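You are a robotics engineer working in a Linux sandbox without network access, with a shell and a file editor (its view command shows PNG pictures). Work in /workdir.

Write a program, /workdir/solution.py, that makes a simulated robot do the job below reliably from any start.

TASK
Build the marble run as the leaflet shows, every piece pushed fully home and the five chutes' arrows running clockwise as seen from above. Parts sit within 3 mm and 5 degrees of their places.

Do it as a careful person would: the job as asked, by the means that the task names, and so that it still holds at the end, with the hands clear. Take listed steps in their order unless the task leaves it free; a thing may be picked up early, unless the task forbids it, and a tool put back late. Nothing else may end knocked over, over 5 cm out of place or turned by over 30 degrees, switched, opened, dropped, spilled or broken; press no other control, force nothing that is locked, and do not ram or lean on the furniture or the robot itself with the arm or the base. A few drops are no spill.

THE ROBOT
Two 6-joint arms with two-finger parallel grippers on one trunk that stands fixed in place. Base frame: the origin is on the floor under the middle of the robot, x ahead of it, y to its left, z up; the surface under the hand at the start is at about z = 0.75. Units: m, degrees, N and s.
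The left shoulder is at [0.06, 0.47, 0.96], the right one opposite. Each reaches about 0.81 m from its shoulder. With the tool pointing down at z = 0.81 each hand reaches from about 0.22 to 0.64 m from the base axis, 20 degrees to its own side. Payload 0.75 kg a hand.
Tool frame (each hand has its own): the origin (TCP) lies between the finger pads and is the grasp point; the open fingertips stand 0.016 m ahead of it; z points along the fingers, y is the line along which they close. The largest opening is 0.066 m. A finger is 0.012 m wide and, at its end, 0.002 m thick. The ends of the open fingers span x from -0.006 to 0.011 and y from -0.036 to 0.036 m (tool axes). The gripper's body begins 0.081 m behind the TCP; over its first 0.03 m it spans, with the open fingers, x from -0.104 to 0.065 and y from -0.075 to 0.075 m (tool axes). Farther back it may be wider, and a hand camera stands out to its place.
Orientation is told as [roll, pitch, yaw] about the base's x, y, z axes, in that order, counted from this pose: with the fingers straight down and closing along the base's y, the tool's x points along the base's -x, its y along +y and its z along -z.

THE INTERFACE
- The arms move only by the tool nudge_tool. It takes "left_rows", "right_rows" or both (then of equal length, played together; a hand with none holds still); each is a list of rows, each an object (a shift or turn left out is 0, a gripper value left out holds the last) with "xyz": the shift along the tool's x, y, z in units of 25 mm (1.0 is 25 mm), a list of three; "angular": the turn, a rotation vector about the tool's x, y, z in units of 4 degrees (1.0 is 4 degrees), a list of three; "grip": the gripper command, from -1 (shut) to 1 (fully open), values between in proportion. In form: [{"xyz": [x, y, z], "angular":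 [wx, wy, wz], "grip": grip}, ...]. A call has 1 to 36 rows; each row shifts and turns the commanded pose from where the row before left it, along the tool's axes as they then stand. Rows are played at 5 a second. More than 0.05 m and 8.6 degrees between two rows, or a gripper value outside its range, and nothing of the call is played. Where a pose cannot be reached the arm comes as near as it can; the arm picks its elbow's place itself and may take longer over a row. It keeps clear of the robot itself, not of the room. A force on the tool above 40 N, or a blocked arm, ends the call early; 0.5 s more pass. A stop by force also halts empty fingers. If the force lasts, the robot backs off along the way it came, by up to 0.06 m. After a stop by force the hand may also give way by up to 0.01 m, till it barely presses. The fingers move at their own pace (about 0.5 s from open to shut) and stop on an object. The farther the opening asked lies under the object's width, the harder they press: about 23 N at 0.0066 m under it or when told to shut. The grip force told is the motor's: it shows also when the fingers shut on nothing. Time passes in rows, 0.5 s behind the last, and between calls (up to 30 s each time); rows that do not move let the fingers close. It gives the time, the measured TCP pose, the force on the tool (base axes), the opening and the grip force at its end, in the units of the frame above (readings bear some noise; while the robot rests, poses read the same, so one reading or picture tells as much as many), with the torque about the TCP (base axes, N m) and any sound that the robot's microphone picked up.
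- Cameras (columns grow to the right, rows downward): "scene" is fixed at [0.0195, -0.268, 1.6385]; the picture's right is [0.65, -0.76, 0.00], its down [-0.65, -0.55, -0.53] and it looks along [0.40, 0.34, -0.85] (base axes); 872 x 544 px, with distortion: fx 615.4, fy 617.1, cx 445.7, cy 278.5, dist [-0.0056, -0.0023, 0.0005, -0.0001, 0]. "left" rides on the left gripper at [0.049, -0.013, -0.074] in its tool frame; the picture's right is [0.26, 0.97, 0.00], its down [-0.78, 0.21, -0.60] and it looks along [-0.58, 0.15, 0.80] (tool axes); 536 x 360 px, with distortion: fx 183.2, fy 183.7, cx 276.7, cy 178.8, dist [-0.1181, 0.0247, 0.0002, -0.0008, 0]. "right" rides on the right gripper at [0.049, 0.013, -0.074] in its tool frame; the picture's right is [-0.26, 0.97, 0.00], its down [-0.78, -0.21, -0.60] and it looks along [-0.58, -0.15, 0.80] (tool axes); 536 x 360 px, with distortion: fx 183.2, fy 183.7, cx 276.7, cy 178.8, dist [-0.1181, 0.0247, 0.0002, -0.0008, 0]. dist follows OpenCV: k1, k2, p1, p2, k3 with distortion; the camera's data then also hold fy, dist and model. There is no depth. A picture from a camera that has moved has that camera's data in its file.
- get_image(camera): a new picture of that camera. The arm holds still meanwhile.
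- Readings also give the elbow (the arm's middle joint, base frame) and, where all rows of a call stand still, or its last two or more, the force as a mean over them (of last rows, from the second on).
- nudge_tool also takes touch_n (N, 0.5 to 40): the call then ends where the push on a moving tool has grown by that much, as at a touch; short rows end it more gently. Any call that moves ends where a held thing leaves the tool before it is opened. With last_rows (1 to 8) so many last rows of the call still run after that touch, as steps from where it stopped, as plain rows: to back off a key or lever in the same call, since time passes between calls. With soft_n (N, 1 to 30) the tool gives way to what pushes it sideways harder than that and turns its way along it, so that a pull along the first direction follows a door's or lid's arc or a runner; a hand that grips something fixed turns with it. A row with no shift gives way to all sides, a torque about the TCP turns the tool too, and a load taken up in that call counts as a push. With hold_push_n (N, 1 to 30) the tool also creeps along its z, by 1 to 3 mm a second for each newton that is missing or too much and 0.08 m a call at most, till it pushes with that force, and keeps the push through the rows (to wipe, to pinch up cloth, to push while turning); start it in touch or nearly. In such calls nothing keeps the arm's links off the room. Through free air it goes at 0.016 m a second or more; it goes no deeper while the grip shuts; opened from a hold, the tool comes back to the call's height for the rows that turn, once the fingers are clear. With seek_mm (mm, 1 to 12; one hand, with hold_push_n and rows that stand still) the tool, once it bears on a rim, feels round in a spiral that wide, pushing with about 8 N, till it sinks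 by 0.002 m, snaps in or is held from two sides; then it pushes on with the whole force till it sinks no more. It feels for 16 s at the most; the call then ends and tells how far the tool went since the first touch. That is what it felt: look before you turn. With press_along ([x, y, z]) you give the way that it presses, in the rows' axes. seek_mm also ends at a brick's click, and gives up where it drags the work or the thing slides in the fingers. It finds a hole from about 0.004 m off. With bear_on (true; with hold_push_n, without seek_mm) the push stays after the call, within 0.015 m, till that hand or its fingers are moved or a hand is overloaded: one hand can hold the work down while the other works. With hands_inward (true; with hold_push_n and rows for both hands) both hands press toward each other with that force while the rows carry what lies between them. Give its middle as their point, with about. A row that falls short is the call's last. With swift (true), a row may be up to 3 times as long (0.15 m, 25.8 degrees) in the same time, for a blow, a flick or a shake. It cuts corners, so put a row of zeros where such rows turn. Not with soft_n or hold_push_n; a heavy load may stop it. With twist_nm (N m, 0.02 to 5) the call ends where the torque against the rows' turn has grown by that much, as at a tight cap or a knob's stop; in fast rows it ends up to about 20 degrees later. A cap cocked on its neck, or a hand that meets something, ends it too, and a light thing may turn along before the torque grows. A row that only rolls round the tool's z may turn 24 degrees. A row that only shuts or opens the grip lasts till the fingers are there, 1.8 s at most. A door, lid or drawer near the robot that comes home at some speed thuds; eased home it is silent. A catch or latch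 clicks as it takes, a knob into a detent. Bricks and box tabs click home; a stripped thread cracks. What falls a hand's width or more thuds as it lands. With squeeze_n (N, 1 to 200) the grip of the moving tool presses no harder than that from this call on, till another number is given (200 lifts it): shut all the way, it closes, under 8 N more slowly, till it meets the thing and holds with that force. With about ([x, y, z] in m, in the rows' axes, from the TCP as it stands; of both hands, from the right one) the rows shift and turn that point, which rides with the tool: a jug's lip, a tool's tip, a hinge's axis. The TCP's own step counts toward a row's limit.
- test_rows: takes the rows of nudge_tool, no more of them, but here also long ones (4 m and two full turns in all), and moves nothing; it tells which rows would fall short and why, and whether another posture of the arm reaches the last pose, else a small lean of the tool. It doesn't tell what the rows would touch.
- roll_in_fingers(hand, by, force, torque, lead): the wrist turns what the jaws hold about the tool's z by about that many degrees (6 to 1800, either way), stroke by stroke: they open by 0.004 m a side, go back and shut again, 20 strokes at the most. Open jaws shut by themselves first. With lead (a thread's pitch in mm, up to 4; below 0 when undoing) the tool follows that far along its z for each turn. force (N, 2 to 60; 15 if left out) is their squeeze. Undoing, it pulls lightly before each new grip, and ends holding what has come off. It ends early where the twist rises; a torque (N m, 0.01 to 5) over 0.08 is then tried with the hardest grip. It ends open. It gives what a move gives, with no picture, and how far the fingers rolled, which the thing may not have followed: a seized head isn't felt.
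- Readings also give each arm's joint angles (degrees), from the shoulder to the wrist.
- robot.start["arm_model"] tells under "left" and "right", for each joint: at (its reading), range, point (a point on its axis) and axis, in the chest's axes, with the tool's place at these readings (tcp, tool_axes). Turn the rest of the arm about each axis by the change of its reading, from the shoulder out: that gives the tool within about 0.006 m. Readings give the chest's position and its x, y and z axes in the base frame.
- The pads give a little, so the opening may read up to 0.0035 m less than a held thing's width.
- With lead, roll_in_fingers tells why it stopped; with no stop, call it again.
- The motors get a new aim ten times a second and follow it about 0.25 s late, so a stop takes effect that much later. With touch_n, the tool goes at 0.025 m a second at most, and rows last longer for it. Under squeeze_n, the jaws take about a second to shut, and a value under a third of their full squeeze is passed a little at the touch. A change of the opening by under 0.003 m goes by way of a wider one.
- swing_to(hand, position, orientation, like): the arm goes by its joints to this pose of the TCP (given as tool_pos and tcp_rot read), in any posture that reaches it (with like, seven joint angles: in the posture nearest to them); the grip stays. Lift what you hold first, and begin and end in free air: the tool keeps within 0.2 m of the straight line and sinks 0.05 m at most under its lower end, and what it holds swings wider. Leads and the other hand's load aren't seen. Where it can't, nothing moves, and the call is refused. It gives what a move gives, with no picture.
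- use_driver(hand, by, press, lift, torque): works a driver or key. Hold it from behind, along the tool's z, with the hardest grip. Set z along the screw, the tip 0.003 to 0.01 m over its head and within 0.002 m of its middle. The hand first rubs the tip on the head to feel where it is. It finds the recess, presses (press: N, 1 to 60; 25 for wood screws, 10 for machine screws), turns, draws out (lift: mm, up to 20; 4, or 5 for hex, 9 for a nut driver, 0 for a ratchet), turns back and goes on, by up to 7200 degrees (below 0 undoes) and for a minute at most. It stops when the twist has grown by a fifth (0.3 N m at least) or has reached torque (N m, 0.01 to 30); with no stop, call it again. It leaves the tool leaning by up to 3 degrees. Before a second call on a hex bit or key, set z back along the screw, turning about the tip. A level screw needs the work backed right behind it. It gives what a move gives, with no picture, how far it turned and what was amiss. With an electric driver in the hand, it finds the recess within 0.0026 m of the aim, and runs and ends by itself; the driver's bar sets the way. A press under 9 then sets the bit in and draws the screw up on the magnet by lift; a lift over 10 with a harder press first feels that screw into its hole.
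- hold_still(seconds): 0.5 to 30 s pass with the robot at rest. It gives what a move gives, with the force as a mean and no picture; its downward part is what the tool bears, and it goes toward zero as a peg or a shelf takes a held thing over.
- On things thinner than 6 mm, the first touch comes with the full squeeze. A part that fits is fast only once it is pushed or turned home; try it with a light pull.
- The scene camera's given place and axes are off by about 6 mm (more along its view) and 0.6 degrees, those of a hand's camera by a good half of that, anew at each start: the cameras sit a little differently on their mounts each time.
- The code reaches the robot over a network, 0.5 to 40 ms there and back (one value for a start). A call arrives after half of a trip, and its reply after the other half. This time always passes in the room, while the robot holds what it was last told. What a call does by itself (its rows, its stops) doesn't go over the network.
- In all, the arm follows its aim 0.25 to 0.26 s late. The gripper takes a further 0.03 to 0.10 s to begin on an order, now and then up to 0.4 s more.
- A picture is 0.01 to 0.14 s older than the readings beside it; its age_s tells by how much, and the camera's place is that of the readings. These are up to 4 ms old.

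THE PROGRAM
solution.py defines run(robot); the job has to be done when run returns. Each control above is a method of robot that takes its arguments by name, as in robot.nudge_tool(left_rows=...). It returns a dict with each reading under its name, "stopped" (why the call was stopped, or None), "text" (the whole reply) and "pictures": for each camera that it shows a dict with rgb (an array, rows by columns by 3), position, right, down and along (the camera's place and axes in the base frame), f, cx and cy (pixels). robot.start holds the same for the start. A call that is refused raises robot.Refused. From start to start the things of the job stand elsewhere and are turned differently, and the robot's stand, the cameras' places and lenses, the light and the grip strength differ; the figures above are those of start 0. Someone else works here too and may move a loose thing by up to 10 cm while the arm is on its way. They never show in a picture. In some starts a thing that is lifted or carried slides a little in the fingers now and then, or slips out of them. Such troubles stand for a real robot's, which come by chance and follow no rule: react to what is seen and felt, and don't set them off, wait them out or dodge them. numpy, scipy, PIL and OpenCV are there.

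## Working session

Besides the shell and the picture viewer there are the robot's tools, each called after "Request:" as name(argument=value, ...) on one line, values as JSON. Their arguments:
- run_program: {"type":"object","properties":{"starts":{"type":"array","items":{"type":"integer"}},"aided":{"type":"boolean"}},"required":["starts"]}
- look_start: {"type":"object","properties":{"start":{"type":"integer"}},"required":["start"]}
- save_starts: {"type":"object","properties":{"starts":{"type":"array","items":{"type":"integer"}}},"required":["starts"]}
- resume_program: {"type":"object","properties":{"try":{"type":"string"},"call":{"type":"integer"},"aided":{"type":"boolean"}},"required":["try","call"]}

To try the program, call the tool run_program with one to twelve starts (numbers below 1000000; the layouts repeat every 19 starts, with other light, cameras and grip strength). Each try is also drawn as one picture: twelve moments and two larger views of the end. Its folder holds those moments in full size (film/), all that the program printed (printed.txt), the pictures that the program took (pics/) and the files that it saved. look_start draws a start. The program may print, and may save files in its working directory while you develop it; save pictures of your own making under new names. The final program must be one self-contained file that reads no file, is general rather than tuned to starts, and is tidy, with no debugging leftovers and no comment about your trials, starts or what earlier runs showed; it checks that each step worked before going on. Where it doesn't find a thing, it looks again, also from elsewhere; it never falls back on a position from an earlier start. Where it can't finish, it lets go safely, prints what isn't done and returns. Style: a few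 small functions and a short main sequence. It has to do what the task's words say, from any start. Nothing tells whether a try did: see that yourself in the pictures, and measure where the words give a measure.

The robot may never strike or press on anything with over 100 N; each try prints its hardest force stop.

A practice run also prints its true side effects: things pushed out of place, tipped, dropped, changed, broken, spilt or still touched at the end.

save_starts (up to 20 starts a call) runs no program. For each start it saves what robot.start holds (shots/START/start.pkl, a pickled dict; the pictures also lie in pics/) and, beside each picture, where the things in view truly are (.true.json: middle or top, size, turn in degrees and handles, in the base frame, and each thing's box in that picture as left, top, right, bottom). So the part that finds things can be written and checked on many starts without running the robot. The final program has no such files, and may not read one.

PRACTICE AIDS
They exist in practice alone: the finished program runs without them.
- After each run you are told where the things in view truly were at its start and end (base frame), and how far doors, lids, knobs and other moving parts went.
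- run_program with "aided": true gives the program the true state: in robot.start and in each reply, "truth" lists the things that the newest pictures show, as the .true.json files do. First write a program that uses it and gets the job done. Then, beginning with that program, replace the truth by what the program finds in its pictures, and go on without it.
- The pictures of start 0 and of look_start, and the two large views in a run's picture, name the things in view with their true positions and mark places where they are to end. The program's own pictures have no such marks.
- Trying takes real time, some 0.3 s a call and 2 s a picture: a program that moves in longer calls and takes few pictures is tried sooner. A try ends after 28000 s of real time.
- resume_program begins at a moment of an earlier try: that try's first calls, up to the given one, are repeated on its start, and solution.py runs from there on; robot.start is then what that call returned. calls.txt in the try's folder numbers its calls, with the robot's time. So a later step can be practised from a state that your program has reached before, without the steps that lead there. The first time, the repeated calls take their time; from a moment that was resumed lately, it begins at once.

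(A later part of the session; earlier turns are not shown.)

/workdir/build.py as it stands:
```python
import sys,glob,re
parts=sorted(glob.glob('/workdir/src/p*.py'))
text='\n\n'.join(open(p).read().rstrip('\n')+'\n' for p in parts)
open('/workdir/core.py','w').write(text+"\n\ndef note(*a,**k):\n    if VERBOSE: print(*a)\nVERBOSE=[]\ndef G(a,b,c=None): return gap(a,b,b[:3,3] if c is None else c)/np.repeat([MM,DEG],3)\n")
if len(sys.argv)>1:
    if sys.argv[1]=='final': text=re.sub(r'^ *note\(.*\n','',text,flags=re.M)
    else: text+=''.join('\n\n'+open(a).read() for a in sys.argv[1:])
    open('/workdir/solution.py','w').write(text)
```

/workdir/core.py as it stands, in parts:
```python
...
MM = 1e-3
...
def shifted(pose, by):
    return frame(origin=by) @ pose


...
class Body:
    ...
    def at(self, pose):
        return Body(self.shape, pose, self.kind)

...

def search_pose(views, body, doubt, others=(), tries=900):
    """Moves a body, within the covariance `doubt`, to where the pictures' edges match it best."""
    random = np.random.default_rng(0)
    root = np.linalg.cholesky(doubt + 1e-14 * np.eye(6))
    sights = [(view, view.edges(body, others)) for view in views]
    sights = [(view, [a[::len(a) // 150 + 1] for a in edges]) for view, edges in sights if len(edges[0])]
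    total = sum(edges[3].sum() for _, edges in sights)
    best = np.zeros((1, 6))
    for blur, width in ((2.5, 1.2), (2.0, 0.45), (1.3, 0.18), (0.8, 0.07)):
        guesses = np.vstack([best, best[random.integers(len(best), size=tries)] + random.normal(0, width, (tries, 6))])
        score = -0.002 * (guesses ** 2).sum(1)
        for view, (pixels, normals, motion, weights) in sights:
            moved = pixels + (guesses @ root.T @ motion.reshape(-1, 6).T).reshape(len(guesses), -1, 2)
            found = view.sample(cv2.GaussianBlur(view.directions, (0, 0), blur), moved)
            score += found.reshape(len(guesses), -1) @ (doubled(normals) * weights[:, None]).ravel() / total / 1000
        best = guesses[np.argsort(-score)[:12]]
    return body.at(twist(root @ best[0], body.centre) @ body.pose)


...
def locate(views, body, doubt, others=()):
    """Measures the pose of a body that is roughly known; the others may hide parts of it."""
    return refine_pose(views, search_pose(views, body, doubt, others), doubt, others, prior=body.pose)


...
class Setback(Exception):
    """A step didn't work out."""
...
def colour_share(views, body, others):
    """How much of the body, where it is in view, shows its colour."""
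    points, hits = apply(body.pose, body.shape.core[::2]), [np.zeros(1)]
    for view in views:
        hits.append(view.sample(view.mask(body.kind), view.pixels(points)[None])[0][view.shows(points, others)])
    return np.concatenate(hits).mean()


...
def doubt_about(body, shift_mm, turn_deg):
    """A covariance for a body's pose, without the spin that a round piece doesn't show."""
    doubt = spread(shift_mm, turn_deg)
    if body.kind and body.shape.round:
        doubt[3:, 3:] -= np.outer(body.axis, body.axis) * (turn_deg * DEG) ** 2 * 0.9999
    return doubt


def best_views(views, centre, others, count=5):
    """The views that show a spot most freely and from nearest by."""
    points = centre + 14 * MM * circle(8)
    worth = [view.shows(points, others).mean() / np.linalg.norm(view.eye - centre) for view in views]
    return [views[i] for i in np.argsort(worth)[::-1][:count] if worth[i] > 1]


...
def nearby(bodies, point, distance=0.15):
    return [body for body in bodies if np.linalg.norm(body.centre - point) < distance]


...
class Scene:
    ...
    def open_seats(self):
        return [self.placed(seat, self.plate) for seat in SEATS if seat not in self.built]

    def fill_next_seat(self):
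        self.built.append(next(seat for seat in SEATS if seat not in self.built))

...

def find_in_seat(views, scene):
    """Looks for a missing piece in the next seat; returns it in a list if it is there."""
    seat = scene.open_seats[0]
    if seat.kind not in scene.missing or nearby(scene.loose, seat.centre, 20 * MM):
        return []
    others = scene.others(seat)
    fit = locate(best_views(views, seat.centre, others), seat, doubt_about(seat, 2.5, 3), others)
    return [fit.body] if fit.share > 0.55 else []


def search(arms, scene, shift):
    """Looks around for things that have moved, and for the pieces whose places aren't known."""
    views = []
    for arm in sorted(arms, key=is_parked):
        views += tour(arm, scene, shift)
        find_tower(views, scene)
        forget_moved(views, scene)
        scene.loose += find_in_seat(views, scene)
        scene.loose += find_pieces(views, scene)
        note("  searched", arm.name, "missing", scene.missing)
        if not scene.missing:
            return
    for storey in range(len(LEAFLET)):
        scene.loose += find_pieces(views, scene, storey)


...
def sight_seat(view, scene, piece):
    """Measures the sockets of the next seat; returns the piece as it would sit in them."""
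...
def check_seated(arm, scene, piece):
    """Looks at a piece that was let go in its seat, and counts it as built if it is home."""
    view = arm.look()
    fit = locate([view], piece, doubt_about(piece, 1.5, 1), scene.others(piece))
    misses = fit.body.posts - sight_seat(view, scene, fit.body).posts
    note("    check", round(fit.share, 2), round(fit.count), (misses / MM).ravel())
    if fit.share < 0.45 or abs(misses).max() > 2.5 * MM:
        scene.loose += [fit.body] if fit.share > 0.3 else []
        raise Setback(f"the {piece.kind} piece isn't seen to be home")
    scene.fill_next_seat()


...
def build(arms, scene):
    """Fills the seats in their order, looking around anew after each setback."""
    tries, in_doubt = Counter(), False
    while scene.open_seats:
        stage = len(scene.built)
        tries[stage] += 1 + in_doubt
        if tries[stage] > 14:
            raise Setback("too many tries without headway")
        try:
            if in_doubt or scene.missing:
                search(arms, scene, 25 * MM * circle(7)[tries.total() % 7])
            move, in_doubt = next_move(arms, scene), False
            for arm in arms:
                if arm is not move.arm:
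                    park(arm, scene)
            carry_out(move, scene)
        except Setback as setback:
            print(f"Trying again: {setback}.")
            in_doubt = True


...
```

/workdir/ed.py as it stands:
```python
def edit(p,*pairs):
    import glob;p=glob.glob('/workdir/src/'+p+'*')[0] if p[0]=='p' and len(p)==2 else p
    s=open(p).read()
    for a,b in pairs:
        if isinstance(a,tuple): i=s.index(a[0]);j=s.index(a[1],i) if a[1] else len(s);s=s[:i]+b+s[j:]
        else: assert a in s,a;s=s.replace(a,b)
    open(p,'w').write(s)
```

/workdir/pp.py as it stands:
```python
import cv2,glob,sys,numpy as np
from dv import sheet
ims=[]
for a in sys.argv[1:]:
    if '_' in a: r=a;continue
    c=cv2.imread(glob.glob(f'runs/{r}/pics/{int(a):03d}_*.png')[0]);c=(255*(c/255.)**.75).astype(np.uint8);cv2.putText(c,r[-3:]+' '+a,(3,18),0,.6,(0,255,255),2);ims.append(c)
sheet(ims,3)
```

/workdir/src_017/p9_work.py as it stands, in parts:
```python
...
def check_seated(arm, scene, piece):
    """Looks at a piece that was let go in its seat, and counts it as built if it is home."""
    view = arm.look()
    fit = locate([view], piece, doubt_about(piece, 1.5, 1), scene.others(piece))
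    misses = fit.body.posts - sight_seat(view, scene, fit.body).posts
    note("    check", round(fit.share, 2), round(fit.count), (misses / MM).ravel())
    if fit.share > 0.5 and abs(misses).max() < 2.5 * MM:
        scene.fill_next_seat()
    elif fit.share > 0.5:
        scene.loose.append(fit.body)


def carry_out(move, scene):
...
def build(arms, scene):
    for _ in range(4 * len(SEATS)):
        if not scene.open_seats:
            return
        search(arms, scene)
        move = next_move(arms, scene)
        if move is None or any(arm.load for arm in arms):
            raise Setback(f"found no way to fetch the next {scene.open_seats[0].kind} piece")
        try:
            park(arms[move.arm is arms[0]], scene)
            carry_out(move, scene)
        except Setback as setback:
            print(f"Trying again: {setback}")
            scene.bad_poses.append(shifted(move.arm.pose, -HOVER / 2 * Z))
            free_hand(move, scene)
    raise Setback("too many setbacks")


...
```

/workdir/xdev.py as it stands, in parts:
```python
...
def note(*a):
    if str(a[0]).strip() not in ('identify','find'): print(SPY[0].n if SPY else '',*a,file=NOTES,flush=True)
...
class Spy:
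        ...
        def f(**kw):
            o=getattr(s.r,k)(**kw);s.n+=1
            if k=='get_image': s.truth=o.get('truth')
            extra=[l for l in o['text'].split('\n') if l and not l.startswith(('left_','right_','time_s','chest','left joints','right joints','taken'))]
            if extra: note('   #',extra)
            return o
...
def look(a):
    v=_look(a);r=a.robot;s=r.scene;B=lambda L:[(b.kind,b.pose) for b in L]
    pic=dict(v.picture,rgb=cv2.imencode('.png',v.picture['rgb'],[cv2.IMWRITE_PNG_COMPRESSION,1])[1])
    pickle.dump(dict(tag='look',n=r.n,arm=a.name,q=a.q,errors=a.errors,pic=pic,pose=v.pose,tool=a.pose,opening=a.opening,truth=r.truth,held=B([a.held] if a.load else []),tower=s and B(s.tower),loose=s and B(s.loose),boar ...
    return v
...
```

Request:
run_program(starts=[399,400,401,402,403,404,405,406,407,408,409,410])

```text
start 399: the program ran to its end; ended at 766 s after 442 calls; force stops 0; side effects: none; picture: runs/028_start399/film.png
truly, at the start (base frame, m): finish dish middle [0.387, 0.129, 0.778], turned -87.0 degrees; blue chute middle [0.522, 0.275, 0.778], turned -175.0 degrees; red chute middle [0.375, -0.055, 0.778], turned 93.0 degrees; yellow chute middle [0.45, 0.385, 0.778], turned 88.0 degrees; purple chute middle [0.515, 0.39, 0.778], turned -92.0 degrees; orange chute middle [0.347, 0.281, 0.778], turned 85.0 degrees; column tube middle [0.585, -0.114, 0.778], turned -174.0 degrees; column tube middle [0.58, -0.063, 0.778], turned -90.0 degrees; column tube middle [0.576, -0.164, 0.778], turned 97.0 degrees; column tube middle [0.479, -0.152, 0.778], turned 91.0 degrees; column tube middle [0.336, -0.16, 0.778], turned -39.0 degrees; column tube middle [0.287, 0.061, 0.765], turned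 -95.0 degrees; column tube middle [0.302, -0.092, 0.772], turned 35.0 degrees; column tube middle [0.529, -0.073, 0.778], turned 1.0 degrees; column tube middle [0.642, 0.305, 0.772], turned -71.0 degrees; column tube middle [0.375, 0.434, 0.778], turned -73.0 degrees
truly, at the end (base frame, m): finish dish middle [0.497, 0.152, 0.786], turned -45.0 degrees; blue chute middle [0.468, 0.131, 0.822], turned 90.0 degrees; red chute middle [0.518, 0.081, 0.857], turned 180.0 degrees; yellow chute middle [0.568, 0.131, 0.893], turned -90.0 degrees; purple chute middle [0.517, 0.181, 0.929], turned 0.0 degrees; orange chute middle [0.468, 0.131, 0.965], turned 90.0 degrees; column tube middle [0.467, 0.181, 0.893], turned -129.0 degrees; column tube middle [0.468, 0.081, 0.893], turned -84.0 degrees; column tube middle [0.468, 0.18, 0.857], turned -168.0 degrees; column tube middle [0.568, 0.181, 0.857], turned 120.0 degrees; column tube middle [0.568, 0.18, 0.822], turned 24.0 degrees; column tube middle [0.468, 0.081, 0.929], turned 72.0 degrees; column tube middle [0.568, 0.08, 0.786], turned 30.0 degrees; column tube middle [0.568, 0.081, 0.822], turned 49.0 degrees; column tube middle [0.468, 0.081, 0.786], turned -45.0 degrees; column tube middle [0.568, 0.181, 0.786], turned -1.0 degrees
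The marble run is built.

start 400: the program ran to its end; ended at 856 s after 490 calls; force stops 0; side effects: none; picture: runs/028_start400/film.png
truly, at the start (base frame, m): finish dish middle [0.412, -0.071, 0.778], turned 4.0 degrees; blue chute middle [0.63, 0.235, 0.778], turned -88.0 degrees; red chute middle [0.425, -0.205, 0.778], turned 93.0 degrees; yellow chute middle [0.425, 0.189, 0.778], turned -175.0 degrees; purple chute middle [0.532, 0.327, 0.775], turned -140.0 degrees; orange chute middle [0.415, 0.321, 0.775], turned 108.0 degrees; column tube middle [0.63, -0.15, 0.778], turned -90.0 degrees; column tube middle [0.63, -0.213, 0.778], turned -90.0 degrees; column tube middle [0.587, -0.298, 0.778], turned -62.0 degrees; column tube middle [0.56, -0.162, 0.778], turned 22.0 degrees; column tube middle [0.397, 0.02, 0.778], turned 72.0 degrees; column tube middle [0.516, -0.215, 0.778], turned 2.0 degrees; column tube middle [0.457, 0.018, 0.778], turned 94.0 degrees; column tube middle [0.328, -0.175, 0.765], turned -102.0 degrees; column tube middle [0.59, 0.091, 0.778], turned -114.0 degrees; column tube middle [0.323, 0.066, 0.765], turned 101.0 degrees
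truly, at the end (base frame, m): finish dish middle [0.545, 0.003, 0.786], turned -45.0 degrees; blue chute middle [0.516, -0.019, 0.822], turned 91.0 degrees; red chute middle [0.566, -0.068, 0.857], turned -179.0 degrees; yellow chute middle [0.615, -0.017, 0.893], turned -89.0 degrees; purple chute middle [0.564, 0.032, 0.929], turned 1.0 degrees; orange chute middle [0.515, -0.019, 0.965], turned 91.0 degrees; column tube middle [0.515, 0.031, 0.893], turned -84.0 degrees; column tube middle [0.616, -0.068, 0.822], turned -110.0 degrees; column tube middle [0.617, -0.068, 0.786], turned -81.0 degrees; column tube middle [0.517, -0.069, 0.786], turned 6.0 degrees; column tube middle [0.615, 0.033, 0.786], turned 50.0 degrees; column tube middle [0.515, 0.031, 0.857], turned 62.0 degrees; column tube middle [0.615, 0.033, 0.822], turned 58.0 degrees; column tube middle [0.516, -0.069, 0.893], turned -180.0 degrees; column tube middle [0.614, 0.033, 0.857], turned -88.0 degrees; column tube middle [0.516, -0.069, 0.929], turned -86.0 degrees
The marble run is built.

start 401: the program ran to its end; ended at 754 s after 430 calls; force stops 0; side effects: none; picture: runs/028_start401/film.png
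truly, at the start (base frame, m): finish dish middle [0.316, -0.013, 0.774], turned 89.0 degrees; blue chute middle [0.58, 0.235, 0.778], turned -88.0 degrees; red chute middle [0.355, -0.291, 0.778], turned 96.0 degrees; yellow chute middle [0.463, 0.294, 0.775], turned -97.0 degrees; purple chute middle [0.52, 0.151, 0.778], turned 90.0 degrees; orange chute middle [0.354, 0.263, 0.778], turned -110.0 degrees; column tube middle [0.58, -0.15, 0.778], turned -90.0 degrees; column tube middle [0.58, -0.213, 0.778], turned -90.0 degrees; column tube middle [0.559, -0.273, 0.778], turned 4.0 degrees; column tube middle [0.448, -0.297, 0.778], turned 177.0 degrees; column tube middle [0.461, -0.223, 0.778], turned -42.0 degrees; column tube middle [0.317, -0.109, 0.772], turned 130.0 degrees; column tube middle [0.311, -0.181, 0.772], turned 155.0 degrees; column tube middle [0.396, -0.045, 0.778], turned -47.0 degrees; column tube middle [0.663, 0.091, 0.765], turned -79.0 degrees; column tube middle [0.445, 0.125, 0.778], turned -126.0 degrees
truly, at the end (base frame, m): finish dish middle [0.497, 0.002, 0.786], turned -44.0 degrees; blue chute middle [0.468, -0.019, 0.822], turned 90.0 degrees; red chute middle [0.518, -0.069, 0.857], turned 180.0 degrees; yellow chute middle [0.568, -0.02, 0.893], turned -90.0 degrees; purple chute middle [0.518, 0.03, 0.929], turned 0.0 degrees; orange chute middle [0.468, -0.019, 0.965], turned 90.0 degrees; column tube middle [0.468, -0.069, 0.893], turned -165.0 degrees; column tube middle [0.468, 0.03, 0.893], turned -120.0 degrees; column tube middle [0.569, -0.069, 0.786], turned -17.0 degrees; column tube middle [0.568, -0.069, 0.822], turned 102.0 degrees; column tube middle [0.469, -0.07, 0.786], turned -167.0 degrees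; column tube middle [0.567, 0.031, 0.822], turned 171.0 degrees; column tube middle [0.567, 0.03, 0.857], turned -168.0 degrees; column tube middle [0.568, 0.031, 0.786], turned -9.0 degrees; column tube middle [0.468, -0.069, 0.929], turned -133.0 degrees; column tube middle [0.468, 0.03, 0.857], turned -96.0 degrees
The marble run is built.

start 402: the program ran to its end; ended at 664 s after 402 calls; force stops 0; side effects: none; picture: runs/028_start402/film.png
truly, at the start (base frame, m): finish dish middle [0.359, -0.054, 0.778], turned -47.0 degrees; blue chute middle [0.607, 0.233, 0.775], turned -171.0 degrees; red chute middle [0.321, -0.274, 0.775], turned 110.0 degrees; yellow chute middle [0.433, 0.248, 0.778], turned -94.0 degrees; purple chute middle [0.502, 0.23, 0.778], turned 83.0 degrees; orange chute middle [0.38, 0.235, 0.778], turned -87.0 degrees; column tube middle [0.58, -0.15, 0.778], turned -90.0 degrees; column tube middle [0.58, -0.213, 0.778], turned -90.0 degrees; column tube middle [0.573, -0.317, 0.778], turned -139.0 degrees; column tube middle [0.395, -0.233, 0.778], turned 43.0 degrees; column tube middle [0.529, -0.222, 0.778], turned -67.0 degrees; column tube middle [0.514, -0.276, 0.778], turned -90.0 degrees; column tube middle [0.53, -0.166, 0.778], turned -168.0 degrees; column tube middle [0.396, -0.175, 0.778], turned -161.0 degrees; column tube middle [0.66, 0.17, 0.772], turned 94.0 degrees; column tube middle [0.472, 0.1, 0.778], turned 115.0 degrees
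truly, at the end (base frame, m): finish dish middle [0.496, 0.002, 0.786], turned -45.0 degrees; blue chute middle [0.467, -0.019, 0.822], turned 90.0 degrees; red chute middle [0.517, -0.068, 0.857], turned -180.0 degrees; yellow chute middle [0.566, -0.018, 0.893], turned -90.0 degrees; purple chute middle [0.516, 0.032, 0.929], turned 0.0 degrees; orange chute middle [0.466, -0.018, 0.965], turned 90.0 degrees; column tube middle [0.466, -0.068, 0.929], turned -133.0 degrees; column tube middle [0.567, -0.068, 0.822], turned -104.0 degrees; column tube middle [0.466, 0.032, 0.893], turned -175.0 degrees; column tube middle [0.466, 0.031, 0.857], turned 112.0 degrees; column tube middle [0.567, 0.031, 0.822], turned -97.0 degrees; column tube middle [0.467, -0.069, 0.786], turned -78.0 degrees; column tube middle [0.466, -0.069, 0.893], turned 173.0 degrees; column tube middle [0.567, -0.068, 0.786], turned -99.0 degrees; column tube middle [0.567, 0.032, 0.857], turned 75.0 degrees; column tube middle [0.567, 0.031, 0.786], turned 174.0 degrees
The marble run is built.

start 403: the program ran to its end; ended at 874 s after 488 calls; force stops 0; side effects: none; picture: runs/028_start403/film.png
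truly, at the start (base frame, m): finish dish middle [0.3, -0.047, 0.776], turned 20.0 degrees; blue chute middle [0.53, 0.185, 0.778], turned -88.0 degrees; red chute middle [0.318, -0.359, 0.777], turned 178.0 degrees; yellow chute middle [0.4, 0.185, 0.778], turned 88.0 degrees; purple chute middle [0.465, 0.19, 0.778], turned -92.0 degrees; orange chute middle [0.33, 0.185, 0.778], turned -87.0 degrees; column tube middle [0.53, -0.2, 0.778], turned -90.0 degrees; column tube middle [0.53, -0.263, 0.778], turned -90.0 degrees; column tube middle [0.496, -0.369, 0.778], turned 43.0 degrees; column tube middle [0.369, -0.205, 0.778], turned -96.0 degrees; column tube middle [0.464, -0.263, 0.778], turned -90.0 degrees; column tube middle [0.255, -0.249, 0.772], turned 177.0 degrees; column tube middle [0.421, -0.317, 0.778], turned 119.0 degrees; column tube middle [0.398, -0.263, 0.778], turned -90.0 degrees; column tube middle [0.618, 0.053, 0.766], turned -94.0 degrees; column tube middle [0.331, -0.131, 0.778], turned -62.0 degrees
truly, at the end (base frame, m): finish dish middle [0.448, -0.049, 0.786], turned -46.0 degrees; blue chute middle [0.419, -0.07, 0.822], turned 89.0 degrees; red chute middle [0.468, -0.121, 0.857], turned 179.0 degrees; yellow chute middle [0.518, -0.072, 0.893], turned -91.0 degrees; purple chute middle [0.469, -0.021, 0.929], turned -1.0 degrees; orange chute middle [0.418, -0.069, 0.965], turned 89.0 degrees; column tube middle [0.418, -0.119, 0.893], turned -169.0 degrees; column tube middle [0.418, -0.12, 0.786], turned 177.0 degrees; column tube middle [0.52, -0.021, 0.786], turned 26.0 degrees; column tube middle [0.518, -0.121, 0.786], turned 147.0 degrees; column tube middle [0.518, -0.121, 0.822], turned 139.0 degrees;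 column tube middle [0.418, -0.02, 0.893], turned 4.0 degrees; column tube middle [0.519, -0.021, 0.822], turned 64.0 degrees; column tube middle [0.419, -0.02, 0.857], turned -79.0 degrees; column tube middle [0.418, -0.119, 0.929], turned -22.0 degrees; column tube middle [0.519, -0.022, 0.857], turned -122.0 degrees
Trying again: the tube piece isn't where it was.
The marble run is built.

start 404: the program ran to its end; ended at 777 s after 439 calls; force stops 0; side effects: none; picture: runs/028_start404/film.png
truly, at the start (base frame, m): finish dish middle [0.387, 0.029, 0.778], turned -87.0 degrees; blue chute middle [0.662, 0.184, 0.772], turned 91.0 degrees; red chute middle [0.349, -0.096, 0.775], turned -34.0 degrees; yellow chute middle [0.45, 0.285, 0.778], turned 88.0 degrees; purple chute middle [0.515, 0.29, 0.778], turned -92.0 degrees; orange chute middle [0.381, 0.362, 0.775], turned -88.0 degrees; column tube middle [0.58, -0.1, 0.778], turned -90.0 degrees; column tube middle [0.58, -0.163, 0.778], turned -90.0 degrees; column tube middle [0.53, -0.203, 0.778], turned 19.0 degrees; column tube middle [0.271, -0.177, 0.765], turned 89.0 degrees; column tube middle [0.52, -0.121, 0.778], turned -151.0 degrees; column tube middle [0.502, -0.252, 0.778], turned 93.0 degrees; column tube middle [0.464, -0.109, 0.778], turned 100.0 degrees; column tube middle [0.416, -0.191, 0.778], turned -60.0 degrees; column tube middle [0.537, 0.149, 0.778], turned 98.0 degrees; column tube middle [0.31, 0.076, 0.772], turned 154.0 degrees
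truly, at the end (base frame, m): finish dish middle [0.497, 0.051, 0.786], turned -45.0 degrees; blue chute middle [0.467, 0.03, 0.822], turned 89.0 degrees; red chute middle [0.516, -0.021, 0.857], turned 180.0 degrees; yellow chute middle [0.567, 0.029, 0.893], turned -91.0 degrees; purple chute middle [0.518, 0.079, 0.929], turned 0.0 degrees; orange chute middle [0.467, 0.03, 0.965], turned 88.0 degrees; column tube middle [0.466, -0.02, 0.893], turned -126.0 degrees; column tube middle [0.567, 0.08, 0.857], turned -120.0 degrees; column tube middle [0.467, -0.02, 0.786], turned -9.0 degrees; column tube middle [0.466, -0.02, 0.929], turned -76.0 degrees; column tube middle [0.567, -0.021, 0.822], turned 172.0 degrees; column tube middle [0.567, -0.021, 0.786], turned 26.0 degrees; column tube middle [0.469, 0.08, 0.857], turned 31.0 degrees; column tube middle [0.468, 0.08, 0.893], turned 50.0 degrees; column tube middle [0.568, 0.08, 0.822], turned 152.0 degrees; column tube middle [0.568, 0.08, 0.786], turned 57.0 degrees
The marble run is built.

start 405: the program ran to its end; ended at 788 s after 456 calls; force stops 0; side effects: none; picture: runs/028_start405/film.png
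truly, at the start (base frame, m): finish dish middle [0.391, 0.012, 0.776], turned 6.0 degrees; blue chute middle [0.63, 0.285, 0.778], turned -88.0 degrees; red chute middle [0.398, -0.062, 0.775], turned 175.0 degrees; yellow chute middle [0.43, 0.275, 0.778], turned 177.0 degrees; purple chute middle [0.565, 0.29, 0.778], turned -92.0 degrees; orange chute middle [0.429, 0.38, 0.775], turned 104.0 degrees; column tube middle [0.63, -0.1, 0.778], turned -90.0 degrees; column tube middle [0.63, -0.163, 0.778], turned -90.0 degrees; column tube middle [0.61, -0.258, 0.778], turned 21.0 degrees; column tube middle [0.564, -0.1, 0.778], turned -90.0 degrees; column tube middle [0.478, -0.237, 0.778], turned -74.0 degrees; column tube middle [0.509, -0.121, 0.778], turned 106.0 degrees; column tube middle [0.348, -0.205, 0.772], turned 179.0 degrees; column tube middle [0.403, -0.253, 0.778], turned 1.0 degrees; column tube middle [0.71, 0.252, 0.772], turned 91.0 degrees; column tube middle [0.496, 0.366, 0.777], turned 70.0 degrees
truly, at the end (base frame, m): finish dish middle [0.545, 0.051, 0.786], turned -45.0 degrees; blue chute middle [0.516, 0.03, 0.822], turned 90.0 degrees; red chute middle [0.566, -0.02, 0.857], turned -180.0 degrees; yellow chute middle [0.616, 0.03, 0.893], turned -90.0 degrees; purple chute middle [0.566, 0.08, 0.929], turned 0.0 degrees; orange chute middle [0.515, 0.03, 0.965], turned 90.0 degrees; column tube middle [0.516, -0.02, 0.929], turned -135.0 degrees; column tube middle [0.516, -0.02, 0.893], turned -92.0 degrees; column tube middle [0.616, -0.02, 0.786], turned 11.0 degrees; column tube middle [0.516, 0.08, 0.893], turned -115.0 degrees; column tube middle [0.516, -0.021, 0.786], turned -7.0 degrees; column tube middle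 [0.616, -0.019, 0.822], turned 73.0 degrees; column tube middle [0.516, 0.079, 0.857], turned -94.0 degrees; column tube middle [0.615, 0.08, 0.857], turned 73.0 degrees; column tube middle [0.615, 0.08, 0.822], turned 85.0 degrees; column tube middle [0.616, 0.08, 0.786], turned 162.0 degrees
Trying again: the tube piece isn't where it was.
The marble run is built.

start 406: the program ran to its end; ended at 837 s after 461 calls; force stops 0; side effects: none; picture: runs/028_start406/film.png
truly, at the start (base frame, m): finish dish middle [0.387, -0.021, 0.778], turned -87.0 degrees; blue chute middle [0.58, 0.235, 0.778], turned -88.0 degrees; red chute middle [0.432, -0.201, 0.778], turned 4.0 degrees; yellow chute middle [0.45, 0.235, 0.778], turned 88.0 degrees; purple chute middle [0.515, 0.24, 0.778], turned -92.0 degrees; orange chute middle [0.351, 0.128, 0.778], turned -91.0 degrees; column tube middle [0.575, -0.163, 0.778], turned -96.0 degrees; column tube middle [0.56, -0.226, 0.778], turned -40.0 degrees; column tube middle [0.557, -0.303, 0.778], turned 95.0 degrees; column tube middle [0.498, 0.105, 0.778], turned 179.0 degrees; column tube middle [0.31, -0.261, 0.772], turned 28.0 degrees; column tube middle [0.503, -0.278, 0.778], turned -116.0 degrees; column tube middle [0.391, -0.15, 0.778], turned -179.0 degrees; column tube middle [0.301, -0.192, 0.772], turned 71.0 degrees; column tube middle [0.575, 0.115, 0.778], turned -90.0 degrees; column tube middle [0.276, -0.01, 0.765], turned -85.0 degrees
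truly, at the end (base frame, m): finish dish middle [0.497, 0.002, 0.786], turned -44.0 degrees; blue chute middle [0.469, -0.02, 0.822], turned 91.0 degrees; red chute middle [0.519, -0.069, 0.857], turned -180.0 degrees; yellow chute middle [0.568, -0.019, 0.893], turned -89.0 degrees; purple chute middle [0.517, 0.031, 0.929], turned 0.0 degrees; orange chute middle [0.468, -0.019, 0.965], turned 91.0 degrees; column tube middle [0.469, -0.069, 0.893], turned -132.0 degrees; column tube middle [0.469, -0.069, 0.786], turned -115.0 degrees; column tube middle [0.568, 0.031, 0.857], turned 57.0 degrees; column tube middle [0.569, 0.032, 0.786], turned 129.0 degrees; column tube middle [0.467, 0.03, 0.857], turned -76.0 degrees; column tube middle [0.569, -0.069, 0.786], turned -36.0 degrees; column tube middle [0.569, -0.069, 0.822], turned 127.0 degrees; column tube middle [0.467, 0.03, 0.893], turned -10.0 degrees; column tube middle [0.568, 0.032, 0.822], turned -133.0 degrees; column tube middle [0.469, -0.069, 0.929], turned 121.0 degrees
Trying again: the spire piece isn't where it was.
The marble run is built.

start 407: the program ran to its end; ended at 782 s after 444 calls; force stops 0; side effects: none; picture: runs/028_start407/film.png
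truly, at the start (base frame, m): finish dish middle [0.387, -0.021, 0.778], turned -87.0 degrees; blue chute middle [0.58, 0.235, 0.778], turned -88.0 degrees; red chute middle [0.375, -0.205, 0.778], turned 93.0 degrees; yellow chute middle [0.45, 0.235, 0.778], turned 88.0 degrees; purple chute middle [0.515, 0.24, 0.778], turned -92.0 degrees; orange chute middle [0.34, 0.274, 0.775], turned 27.0 degrees; column tube middle [0.58, -0.15, 0.778], turned -90.0 degrees; column tube middle [0.539, -0.208, 0.778], turned -23.0 degrees; column tube middle [0.566, -0.319, 0.778], turned 41.0 degrees; column tube middle [0.301, -0.157, 0.772], turned 82.0 degrees; column tube middle [0.458, -0.135, 0.778], turned -1.0 degrees; column tube middle [0.503, -0.265, 0.778], turned -72.0 degrees; column tube middle [0.3, -0.305, 0.772], turned -46.0 degrees; column tube middle [0.448, -0.213, 0.778], turned -90.0 degrees; column tube middle [0.66, 0.098, 0.765], turned -93.0 degrees; column tube middle [0.305, -0.098, 0.772], turned 1.0 degrees
truly, at the end (base frame, m): finish dish middle [0.497, 0.001, 0.786], turned -45.0 degrees; blue chute middle [0.467, -0.02, 0.822], turned 90.0 degrees; red chute middle [0.517, -0.07, 0.857], turned 180.0 degrees; yellow chute middle [0.567, -0.02, 0.893], turned -90.0 degrees; purple chute middle [0.517, 0.03, 0.929], turned 0.0 degrees; orange chute middle [0.467, -0.019, 0.965], turned 90.0 degrees; column tube middle [0.467, -0.07, 0.893], turned -168.0 degrees; column tube middle [0.467, 0.03, 0.857], turned -80.0 degrees; column tube middle [0.567, -0.07, 0.822], turned 115.0 degrees; column tube middle [0.468, -0.07, 0.786], turned 79.0 degrees; column tube middle [0.467, 0.03, 0.893], turned -62.0 degrees; column tube middle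 [0.568, 0.029, 0.822], turned -97.0 degrees; column tube middle [0.568, -0.07, 0.786], turned -117.0 degrees; column tube middle [0.567, 0.03, 0.857], turned -179.0 degrees; column tube middle [0.467, -0.069, 0.929], turned -107.0 degrees; column tube middle [0.568, 0.03, 0.786], turned -7.0 degrees
The marble run is built.

start 408: the program ran to its end; ended at 760 s after 445 calls; force stops 0; side effects: none; picture: runs/028_start408/film.png
truly, at the start (base frame, m): finish dish middle [0.361, 0.081, 0.778], turned -71.0 degrees; blue chute middle [0.654, 0.254, 0.772], turned 95.0 degrees; red chute middle [0.38, -0.309, 0.778], turned -89.0 degrees; yellow chute middle [0.413, 0.321, 0.775], turned 111.0 degrees; purple chute middle [0.506, 0.162, 0.778], turned -49.0 degrees; orange chute middle [0.321, 0.32, 0.772], turned -101.0 degrees; column tube middle [0.566, -0.162, 0.778], turned 59.0 degrees; column tube middle [0.58, -0.213, 0.778], turned -90.0 degrees; column tube middle [0.526, -0.313, 0.778], turned 51.0 degrees; column tube middle [0.411, -0.112, 0.778], turned 168.0 degrees; column tube middle [0.448, -0.166, 0.778], turned -179.0 degrees; column tube middle [0.271, -0.233, 0.766], turned -86.0 degrees; column tube middle [0.309, -0.132, 0.772], turned -2.0 degrees; column tube middle [0.506, -0.208, 0.778], turned -104.0 degrees; column tube middle [0.665, 0.09, 0.772], turned -172.0 degrees; column tube middle [0.39, -0.031, 0.778], turned -166.0 degrees
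truly, at the end (base frame, m): finish dish middle [0.496, 0.003, 0.786], turned -44.0 degrees; blue chute middle [0.467, -0.018, 0.822], turned 91.0 degrees; red chute middle [0.517, -0.068, 0.857], turned -179.0 degrees; yellow chute middle [0.567, -0.018, 0.893], turned -90.0 degrees; purple chute middle [0.516, 0.032, 0.929], turned 1.0 degrees; orange chute middle [0.467, -0.019, 0.965], turned 91.0 degrees; column tube middle [0.466, 0.031, 0.893], turned 20.0 degrees; column tube middle [0.567, 0.033, 0.822], turned -108.0 degrees; column tube middle [0.468, -0.068, 0.786], turned 102.0 degrees; column tube middle [0.567, -0.067, 0.822], turned 67.0 degrees; column tube middle [0.466, 0.031, 0.857], turned 84.0 degrees; column tube middle [0.467, -0.069, 0.929], turned 106.0 degrees; column tube middle [0.567, 0.032, 0.857], turned -88.0 degrees; column tube middle [0.568, -0.067, 0.786], turned -180.0 degrees; column tube middle [0.467, -0.068, 0.893], turned -166.0 degrees; column tube middle [0.567, 0.033, 0.786], turned -125.0 degrees
Trying again: the tube piece isn't where it was.
The marble run is built.

start 409: the program ran to its end; ended at 710 s after 420 calls; force stops 0; side effects: none; picture: runs/028_start409/film.png
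truly, at the start (base frame, m): finish dish middle [0.349, 0.091, 0.778], turned 162.0 degrees; blue chute middle [0.58, 0.385, 0.778], turned -88.0 degrees; red chute middle [0.375, -0.055, 0.778], turned 93.0 degrees; yellow chute middle [0.45, 0.385, 0.778], turned 88.0 degrees; purple chute middle [0.5, 0.393, 0.778], turned -90.0 degrees; orange chute middle [0.342, 0.351, 0.775], turned -27.0 degrees; column tube middle [0.58, 0.0, 0.778], turned -90.0 degrees; column tube middle [0.547, -0.049, 0.778], turned -93.0 degrees; column tube middle [0.58, -0.126, 0.778], turned -90.0 degrees; column tube middle [0.388, 0.168, 0.778], turned -24.0 degrees; column tube middle [0.458, -0.141, 0.778], turned -141.0 degrees; column tube middle [0.523, 0.013, 0.778], turned 168.0 degrees; column tube middle [0.315, -0.075, 0.772], turned -33.0 degrees; column tube middle [0.427, -0.081, 0.778], turned 99.0 degrees; column tube middle [0.663, 0.373, 0.772], turned 166.0 degrees; column tube middle [0.34, 0.251, 0.778], turned -171.0 degrees
truly, at the end (base frame, m): finish dish middle [0.498, 0.151, 0.786], turned -45.0 degrees; blue chute middle [0.469, 0.13, 0.822], turned 90.0 degrees; red chute middle [0.518, 0.08, 0.857], turned -180.0 degrees; yellow chute middle [0.568, 0.13, 0.893], turned -90.0 degrees; purple chute middle [0.518, 0.18, 0.929], turned 0.0 degrees; orange chute middle [0.467, 0.13, 0.965], turned 90.0 degrees; column tube middle [0.468, 0.08, 0.929], turned -69.0 degrees; column tube middle [0.468, 0.079, 0.893], turned -101.0 degrees; column tube middle [0.468, 0.18, 0.893], turned 12.0 degrees; column tube middle [0.569, 0.08, 0.786], turned 110.0 degrees; column tube middle [0.468, 0.18, 0.857], turned -87.0 degrees; column tube middle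 [0.569, 0.18, 0.857], turned -170.0 degrees; column tube middle [0.469, 0.08, 0.786], turned 32.0 degrees; column tube middle [0.569, 0.08, 0.822], turned 133.0 degrees; column tube middle [0.569, 0.18, 0.822], turned 174.0 degrees; column tube middle [0.569, 0.179, 0.786], turned -36.0 degrees
The marble run is built.

start 410: the program ran to its end; ended at 1184 s after 651 calls; force stops 0; side effects: none; picture: runs/028_start410/film.png
truly, at the start (base frame, m): finish dish middle [0.284, 0.011, 0.776], turned 65.0 degrees; blue chute middle [0.53, 0.285, 0.778], turned -88.0 degrees; red chute middle [0.325, -0.155, 0.778], turned 93.0 degrees; yellow chute middle [0.4, 0.285, 0.778], turned 88.0 degrees; purple chute middle [0.471, 0.241, 0.778], turned 92.0 degrees; orange chute middle [0.256, 0.251, 0.772], turned -95.0 degrees; column tube middle [0.53, -0.1, 0.778], turned -90.0 degrees; column tube middle [0.522, -0.176, 0.778], turned -121.0 degrees; column tube middle [0.53, -0.226, 0.778], turned -90.0 degrees; column tube middle [0.464, -0.1, 0.778], turned -90.0 degrees; column tube middle [0.264, -0.228, 0.774], turned 177.0 degrees; column tube middle [0.475, -0.253, 0.778], turned -7.0 degrees; column tube middle [0.398, -0.1, 0.778], turned -90.0 degrees; column tube middle [0.398, -0.163, 0.778], turned -90.0 degrees; column tube middle [0.559, 0.151, 0.778], turned 56.0 degrees; column tube middle [0.342, 0.366, 0.777], turned 67.0 degrees
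truly, at the end (base frame, m): finish dish middle [0.448, 0.052, 0.786], turned -46.0 degrees; blue chute middle [0.419, 0.031, 0.822], turned 89.0 degrees; red chute middle [0.467, -0.019, 0.857], turned -180.0 degrees; yellow chute middle [0.518, 0.031, 0.893], turned -91.0 degrees; purple chute middle [0.469, 0.081, 0.929], turned -1.0 degrees; orange chute middle [0.418, 0.032, 0.965], turned 89.0 degrees; column tube middle [0.417, -0.018, 0.929], turned -159.0 degrees; column tube middle [0.419, 0.081, 0.857], turned -172.0 degrees; column tube middle [0.418, -0.019, 0.786], turned -146.0 degrees; column tube middle [0.417, -0.019, 0.893], turned 160.0 degrees; column tube middle [0.518, -0.02, 0.786], turned 57.0 degrees; column tube middle [0.518, -0.019, 0.822], turned -95.0 degrees; column tube middle [0.52, 0.081, 0.857], turned -48.0 degrees; column tube middle [0.419, 0.082, 0.893], turned 171.0 degrees; column tube middle [0.52, 0.08, 0.822], turned 63.0 degrees; column tube middle [0.519, 0.08, 0.786], turned -66.0 degrees
Trying again: the spire piece isn't seen to be home.
Trying again: the spire piece isn't seen to be home.
Trying again: the tower isn't as expected.
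Trying again: the orange piece isn't seen to be home.
The marble run is built.
```

```bash
cd /workdir; ls runs/028_start410/pics/*.png | xargs -n1 basename | sed 's/.png//;s/_left/L/;s/_right/R/' | awk '$0+0>385' | tr '\n' ' '
```

```text
392R 395L 402L 404L 414L 416L 424L 431L 438L 440L 449L 451L 453L 455L 457L 459L 462L 464L 466L 468L 470L 473L 478L 480L 492L 495L 497L 499L 501L 503L 505L 507L 509L 511L 513L 516L 522L 524L 532L 534L 536L 538L 540L 542L 544L 546L 548L 550L 554L 560L 562L 573L 576R 583R 591R 597R 604R 610R 612R 621R 623R 625R 627R 629R 631R 633R 635R 638R 640R 642R 645R 650R 652R 661R 664L 671L 673L 683L 687L 694L 696L 705L 
```

```bash
cd /workdir && sed -i 's/\[0\]);c=(255/[0])[0:250,110:430];c=(255/;s/sheet(ims,3)/sheet(ims,5)/' pp.py && python pp.py 028_start410 424 431 438 440 449 473 478 480 492 495 499 516 522 532 554 560 573 612 621 661
```

```text
(no output)
```

View /workdir/v/a.png

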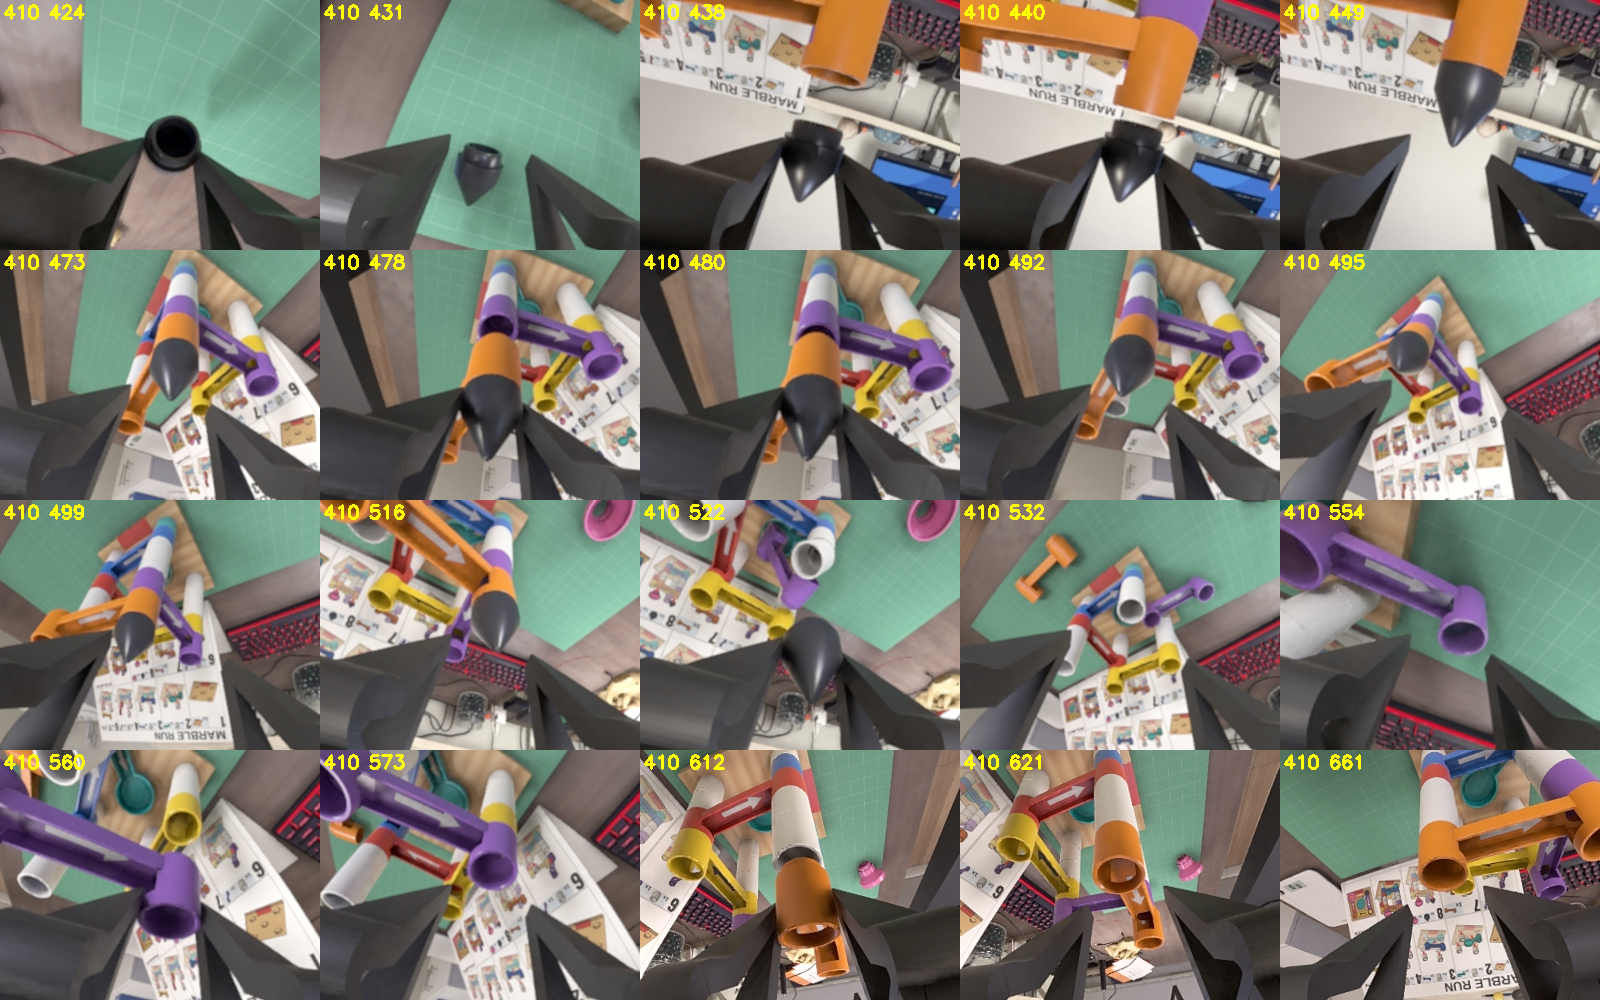

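```bash
cd /workdir && python - <<'EOF'
from ed import edit
edit('p9',(("def find_in_seat","def search"),
'''def find_in_seat(views, scene):
    """Looks for a doubtful or missing piece in the next seat, and counts it as built if it is home."""
    seat = scene.open_seats[0]
    doubtful = nearby(scene.loose, seat.centre, 20 * MM)
    if not doubtful and seat.kind not in scene.missing:
        return
    others = [other for other in scene.others(seat) if other not in doubtful]
    views = best_views(views, seat.centre, others)
    fit = locate(views, seat, doubt_about(seat, 2.5, 3), others)
    note("  inseat", seat.kind, round(fit.share, 2), round(fit.count), round(colour_share(views, fit.body, others), 2), ((fit.body.posts - seat.posts) / MM).ravel())
    if fit.share > 0.5 and colour_share(views, fit.body, others) > 0.5:
        scene.loose = [piece for piece in scene.loose if piece not in doubtful] + [fit.body]
        if (abs(fit.body.posts - seat.posts) / MM < (4.5, 4.5, 2.5)).all():
            scene.fill_next_seat(fit.body)


'''),
("        scene.loose += find_in_seat(views, scene)\n","        find_in_seat(views, scene)\n"),
("    misses = fit.body.posts - sight_seat(view, scene, fit.body).posts\n","    scene.loose.append(fit.body)\n    misses = fit.body.posts - sight_seat(view, scene, fit.body).posts\n"),
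("        scene.loose += [fit.body] if fit.share > 0.3 else []\n",""),
("    scene.fill_next_seat()\n","    scene.fill_next_seat(fit.body)\n"),
("            move, in_doubt = next_move","            if not scene.open_seats:\n                return\n            move, in_doubt = next_move"))
edit('p7',("    def fill_next_seat(self):\n","    def fill_next_seat(self, piece):\n        self.loose.remove(piece)\n"))
EOF
cat > x9.py <<'EOF'
def check_seated(arm,scene,piece):
    fit=locate([arm.look()],piece,doubt_about(piece,1.5,1),scene.others(piece));scene.loose.append(fit.body);raise Setback('x')
_fis=find_in_seat;_print=print
def print(*a,**k):
    if a[0]!='Trying again: x.': _print(*a,**k)
def find_in_seat(views,scene):
    scene.bad_poses.clear();seat=scene.open_seats[0];o=[b for b in scene.others(seat) if not nearby([b],seat.centre,.02)];V=best_views(views,seat.centre,o)
    for dz in(4,8):
        s=seat.at(shifted(seat.pose,-dz*MM*Z));f=locate(V,s,doubt_about(s,2.5,3),o)
        if f.share>.5 and (abs(f.body.posts-s.posts)/MM<(4.5,4.5,2.5)).all(): note('  FALSE raised',dz,seat.kind,round(f.share,2),((f.body.posts-s.posts)/MM)[:,2])
    _fis(views,scene)
    for s in scene.open_seats[:1]:
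        o=scene.others(s);V=best_views(views,s.centre,o);f=locate(V,s,doubt_about(s,2.5,3),o);note('  empty',s.kind,round(f.share,2),round(colour_share(V,f.body,o),2))
EOF
cat > is.py <<'EOF'
import glob,re,sys,numpy as np
from collections import defaultdict
T=defaultdict(list);E=[]
for r in glob.glob('runs/'+sys.argv[1]+'/notes.txt'):
    for l in open(r):
        w=l.replace('[',' ').replace(']',' ').split()
        if 'inseat' in w: v=np.array(w[3:],float);m=abs(v[3:].reshape(-1,3));T[w[2]].append([*v[:3],m[:,:2].max(),m[:,2].max()])
        if 'empty' in w: E.append((float(w[3]),float(w[4]),w[2]))
        if 'FALSE' in w: print(r[5:17],l.strip())
for k,v in T.items(): v=np.array(v);print(k,len(v),'min share/count/colour',v[:,:3].min(0),'max lateral/z',v[:,3:].max(0))
print('empty',sorted(E)[-4:],sorted(E,key=lambda e:e[1])[-3:])
EOF
python build.py xdev.py x9.py
```

```text
(no output)
```

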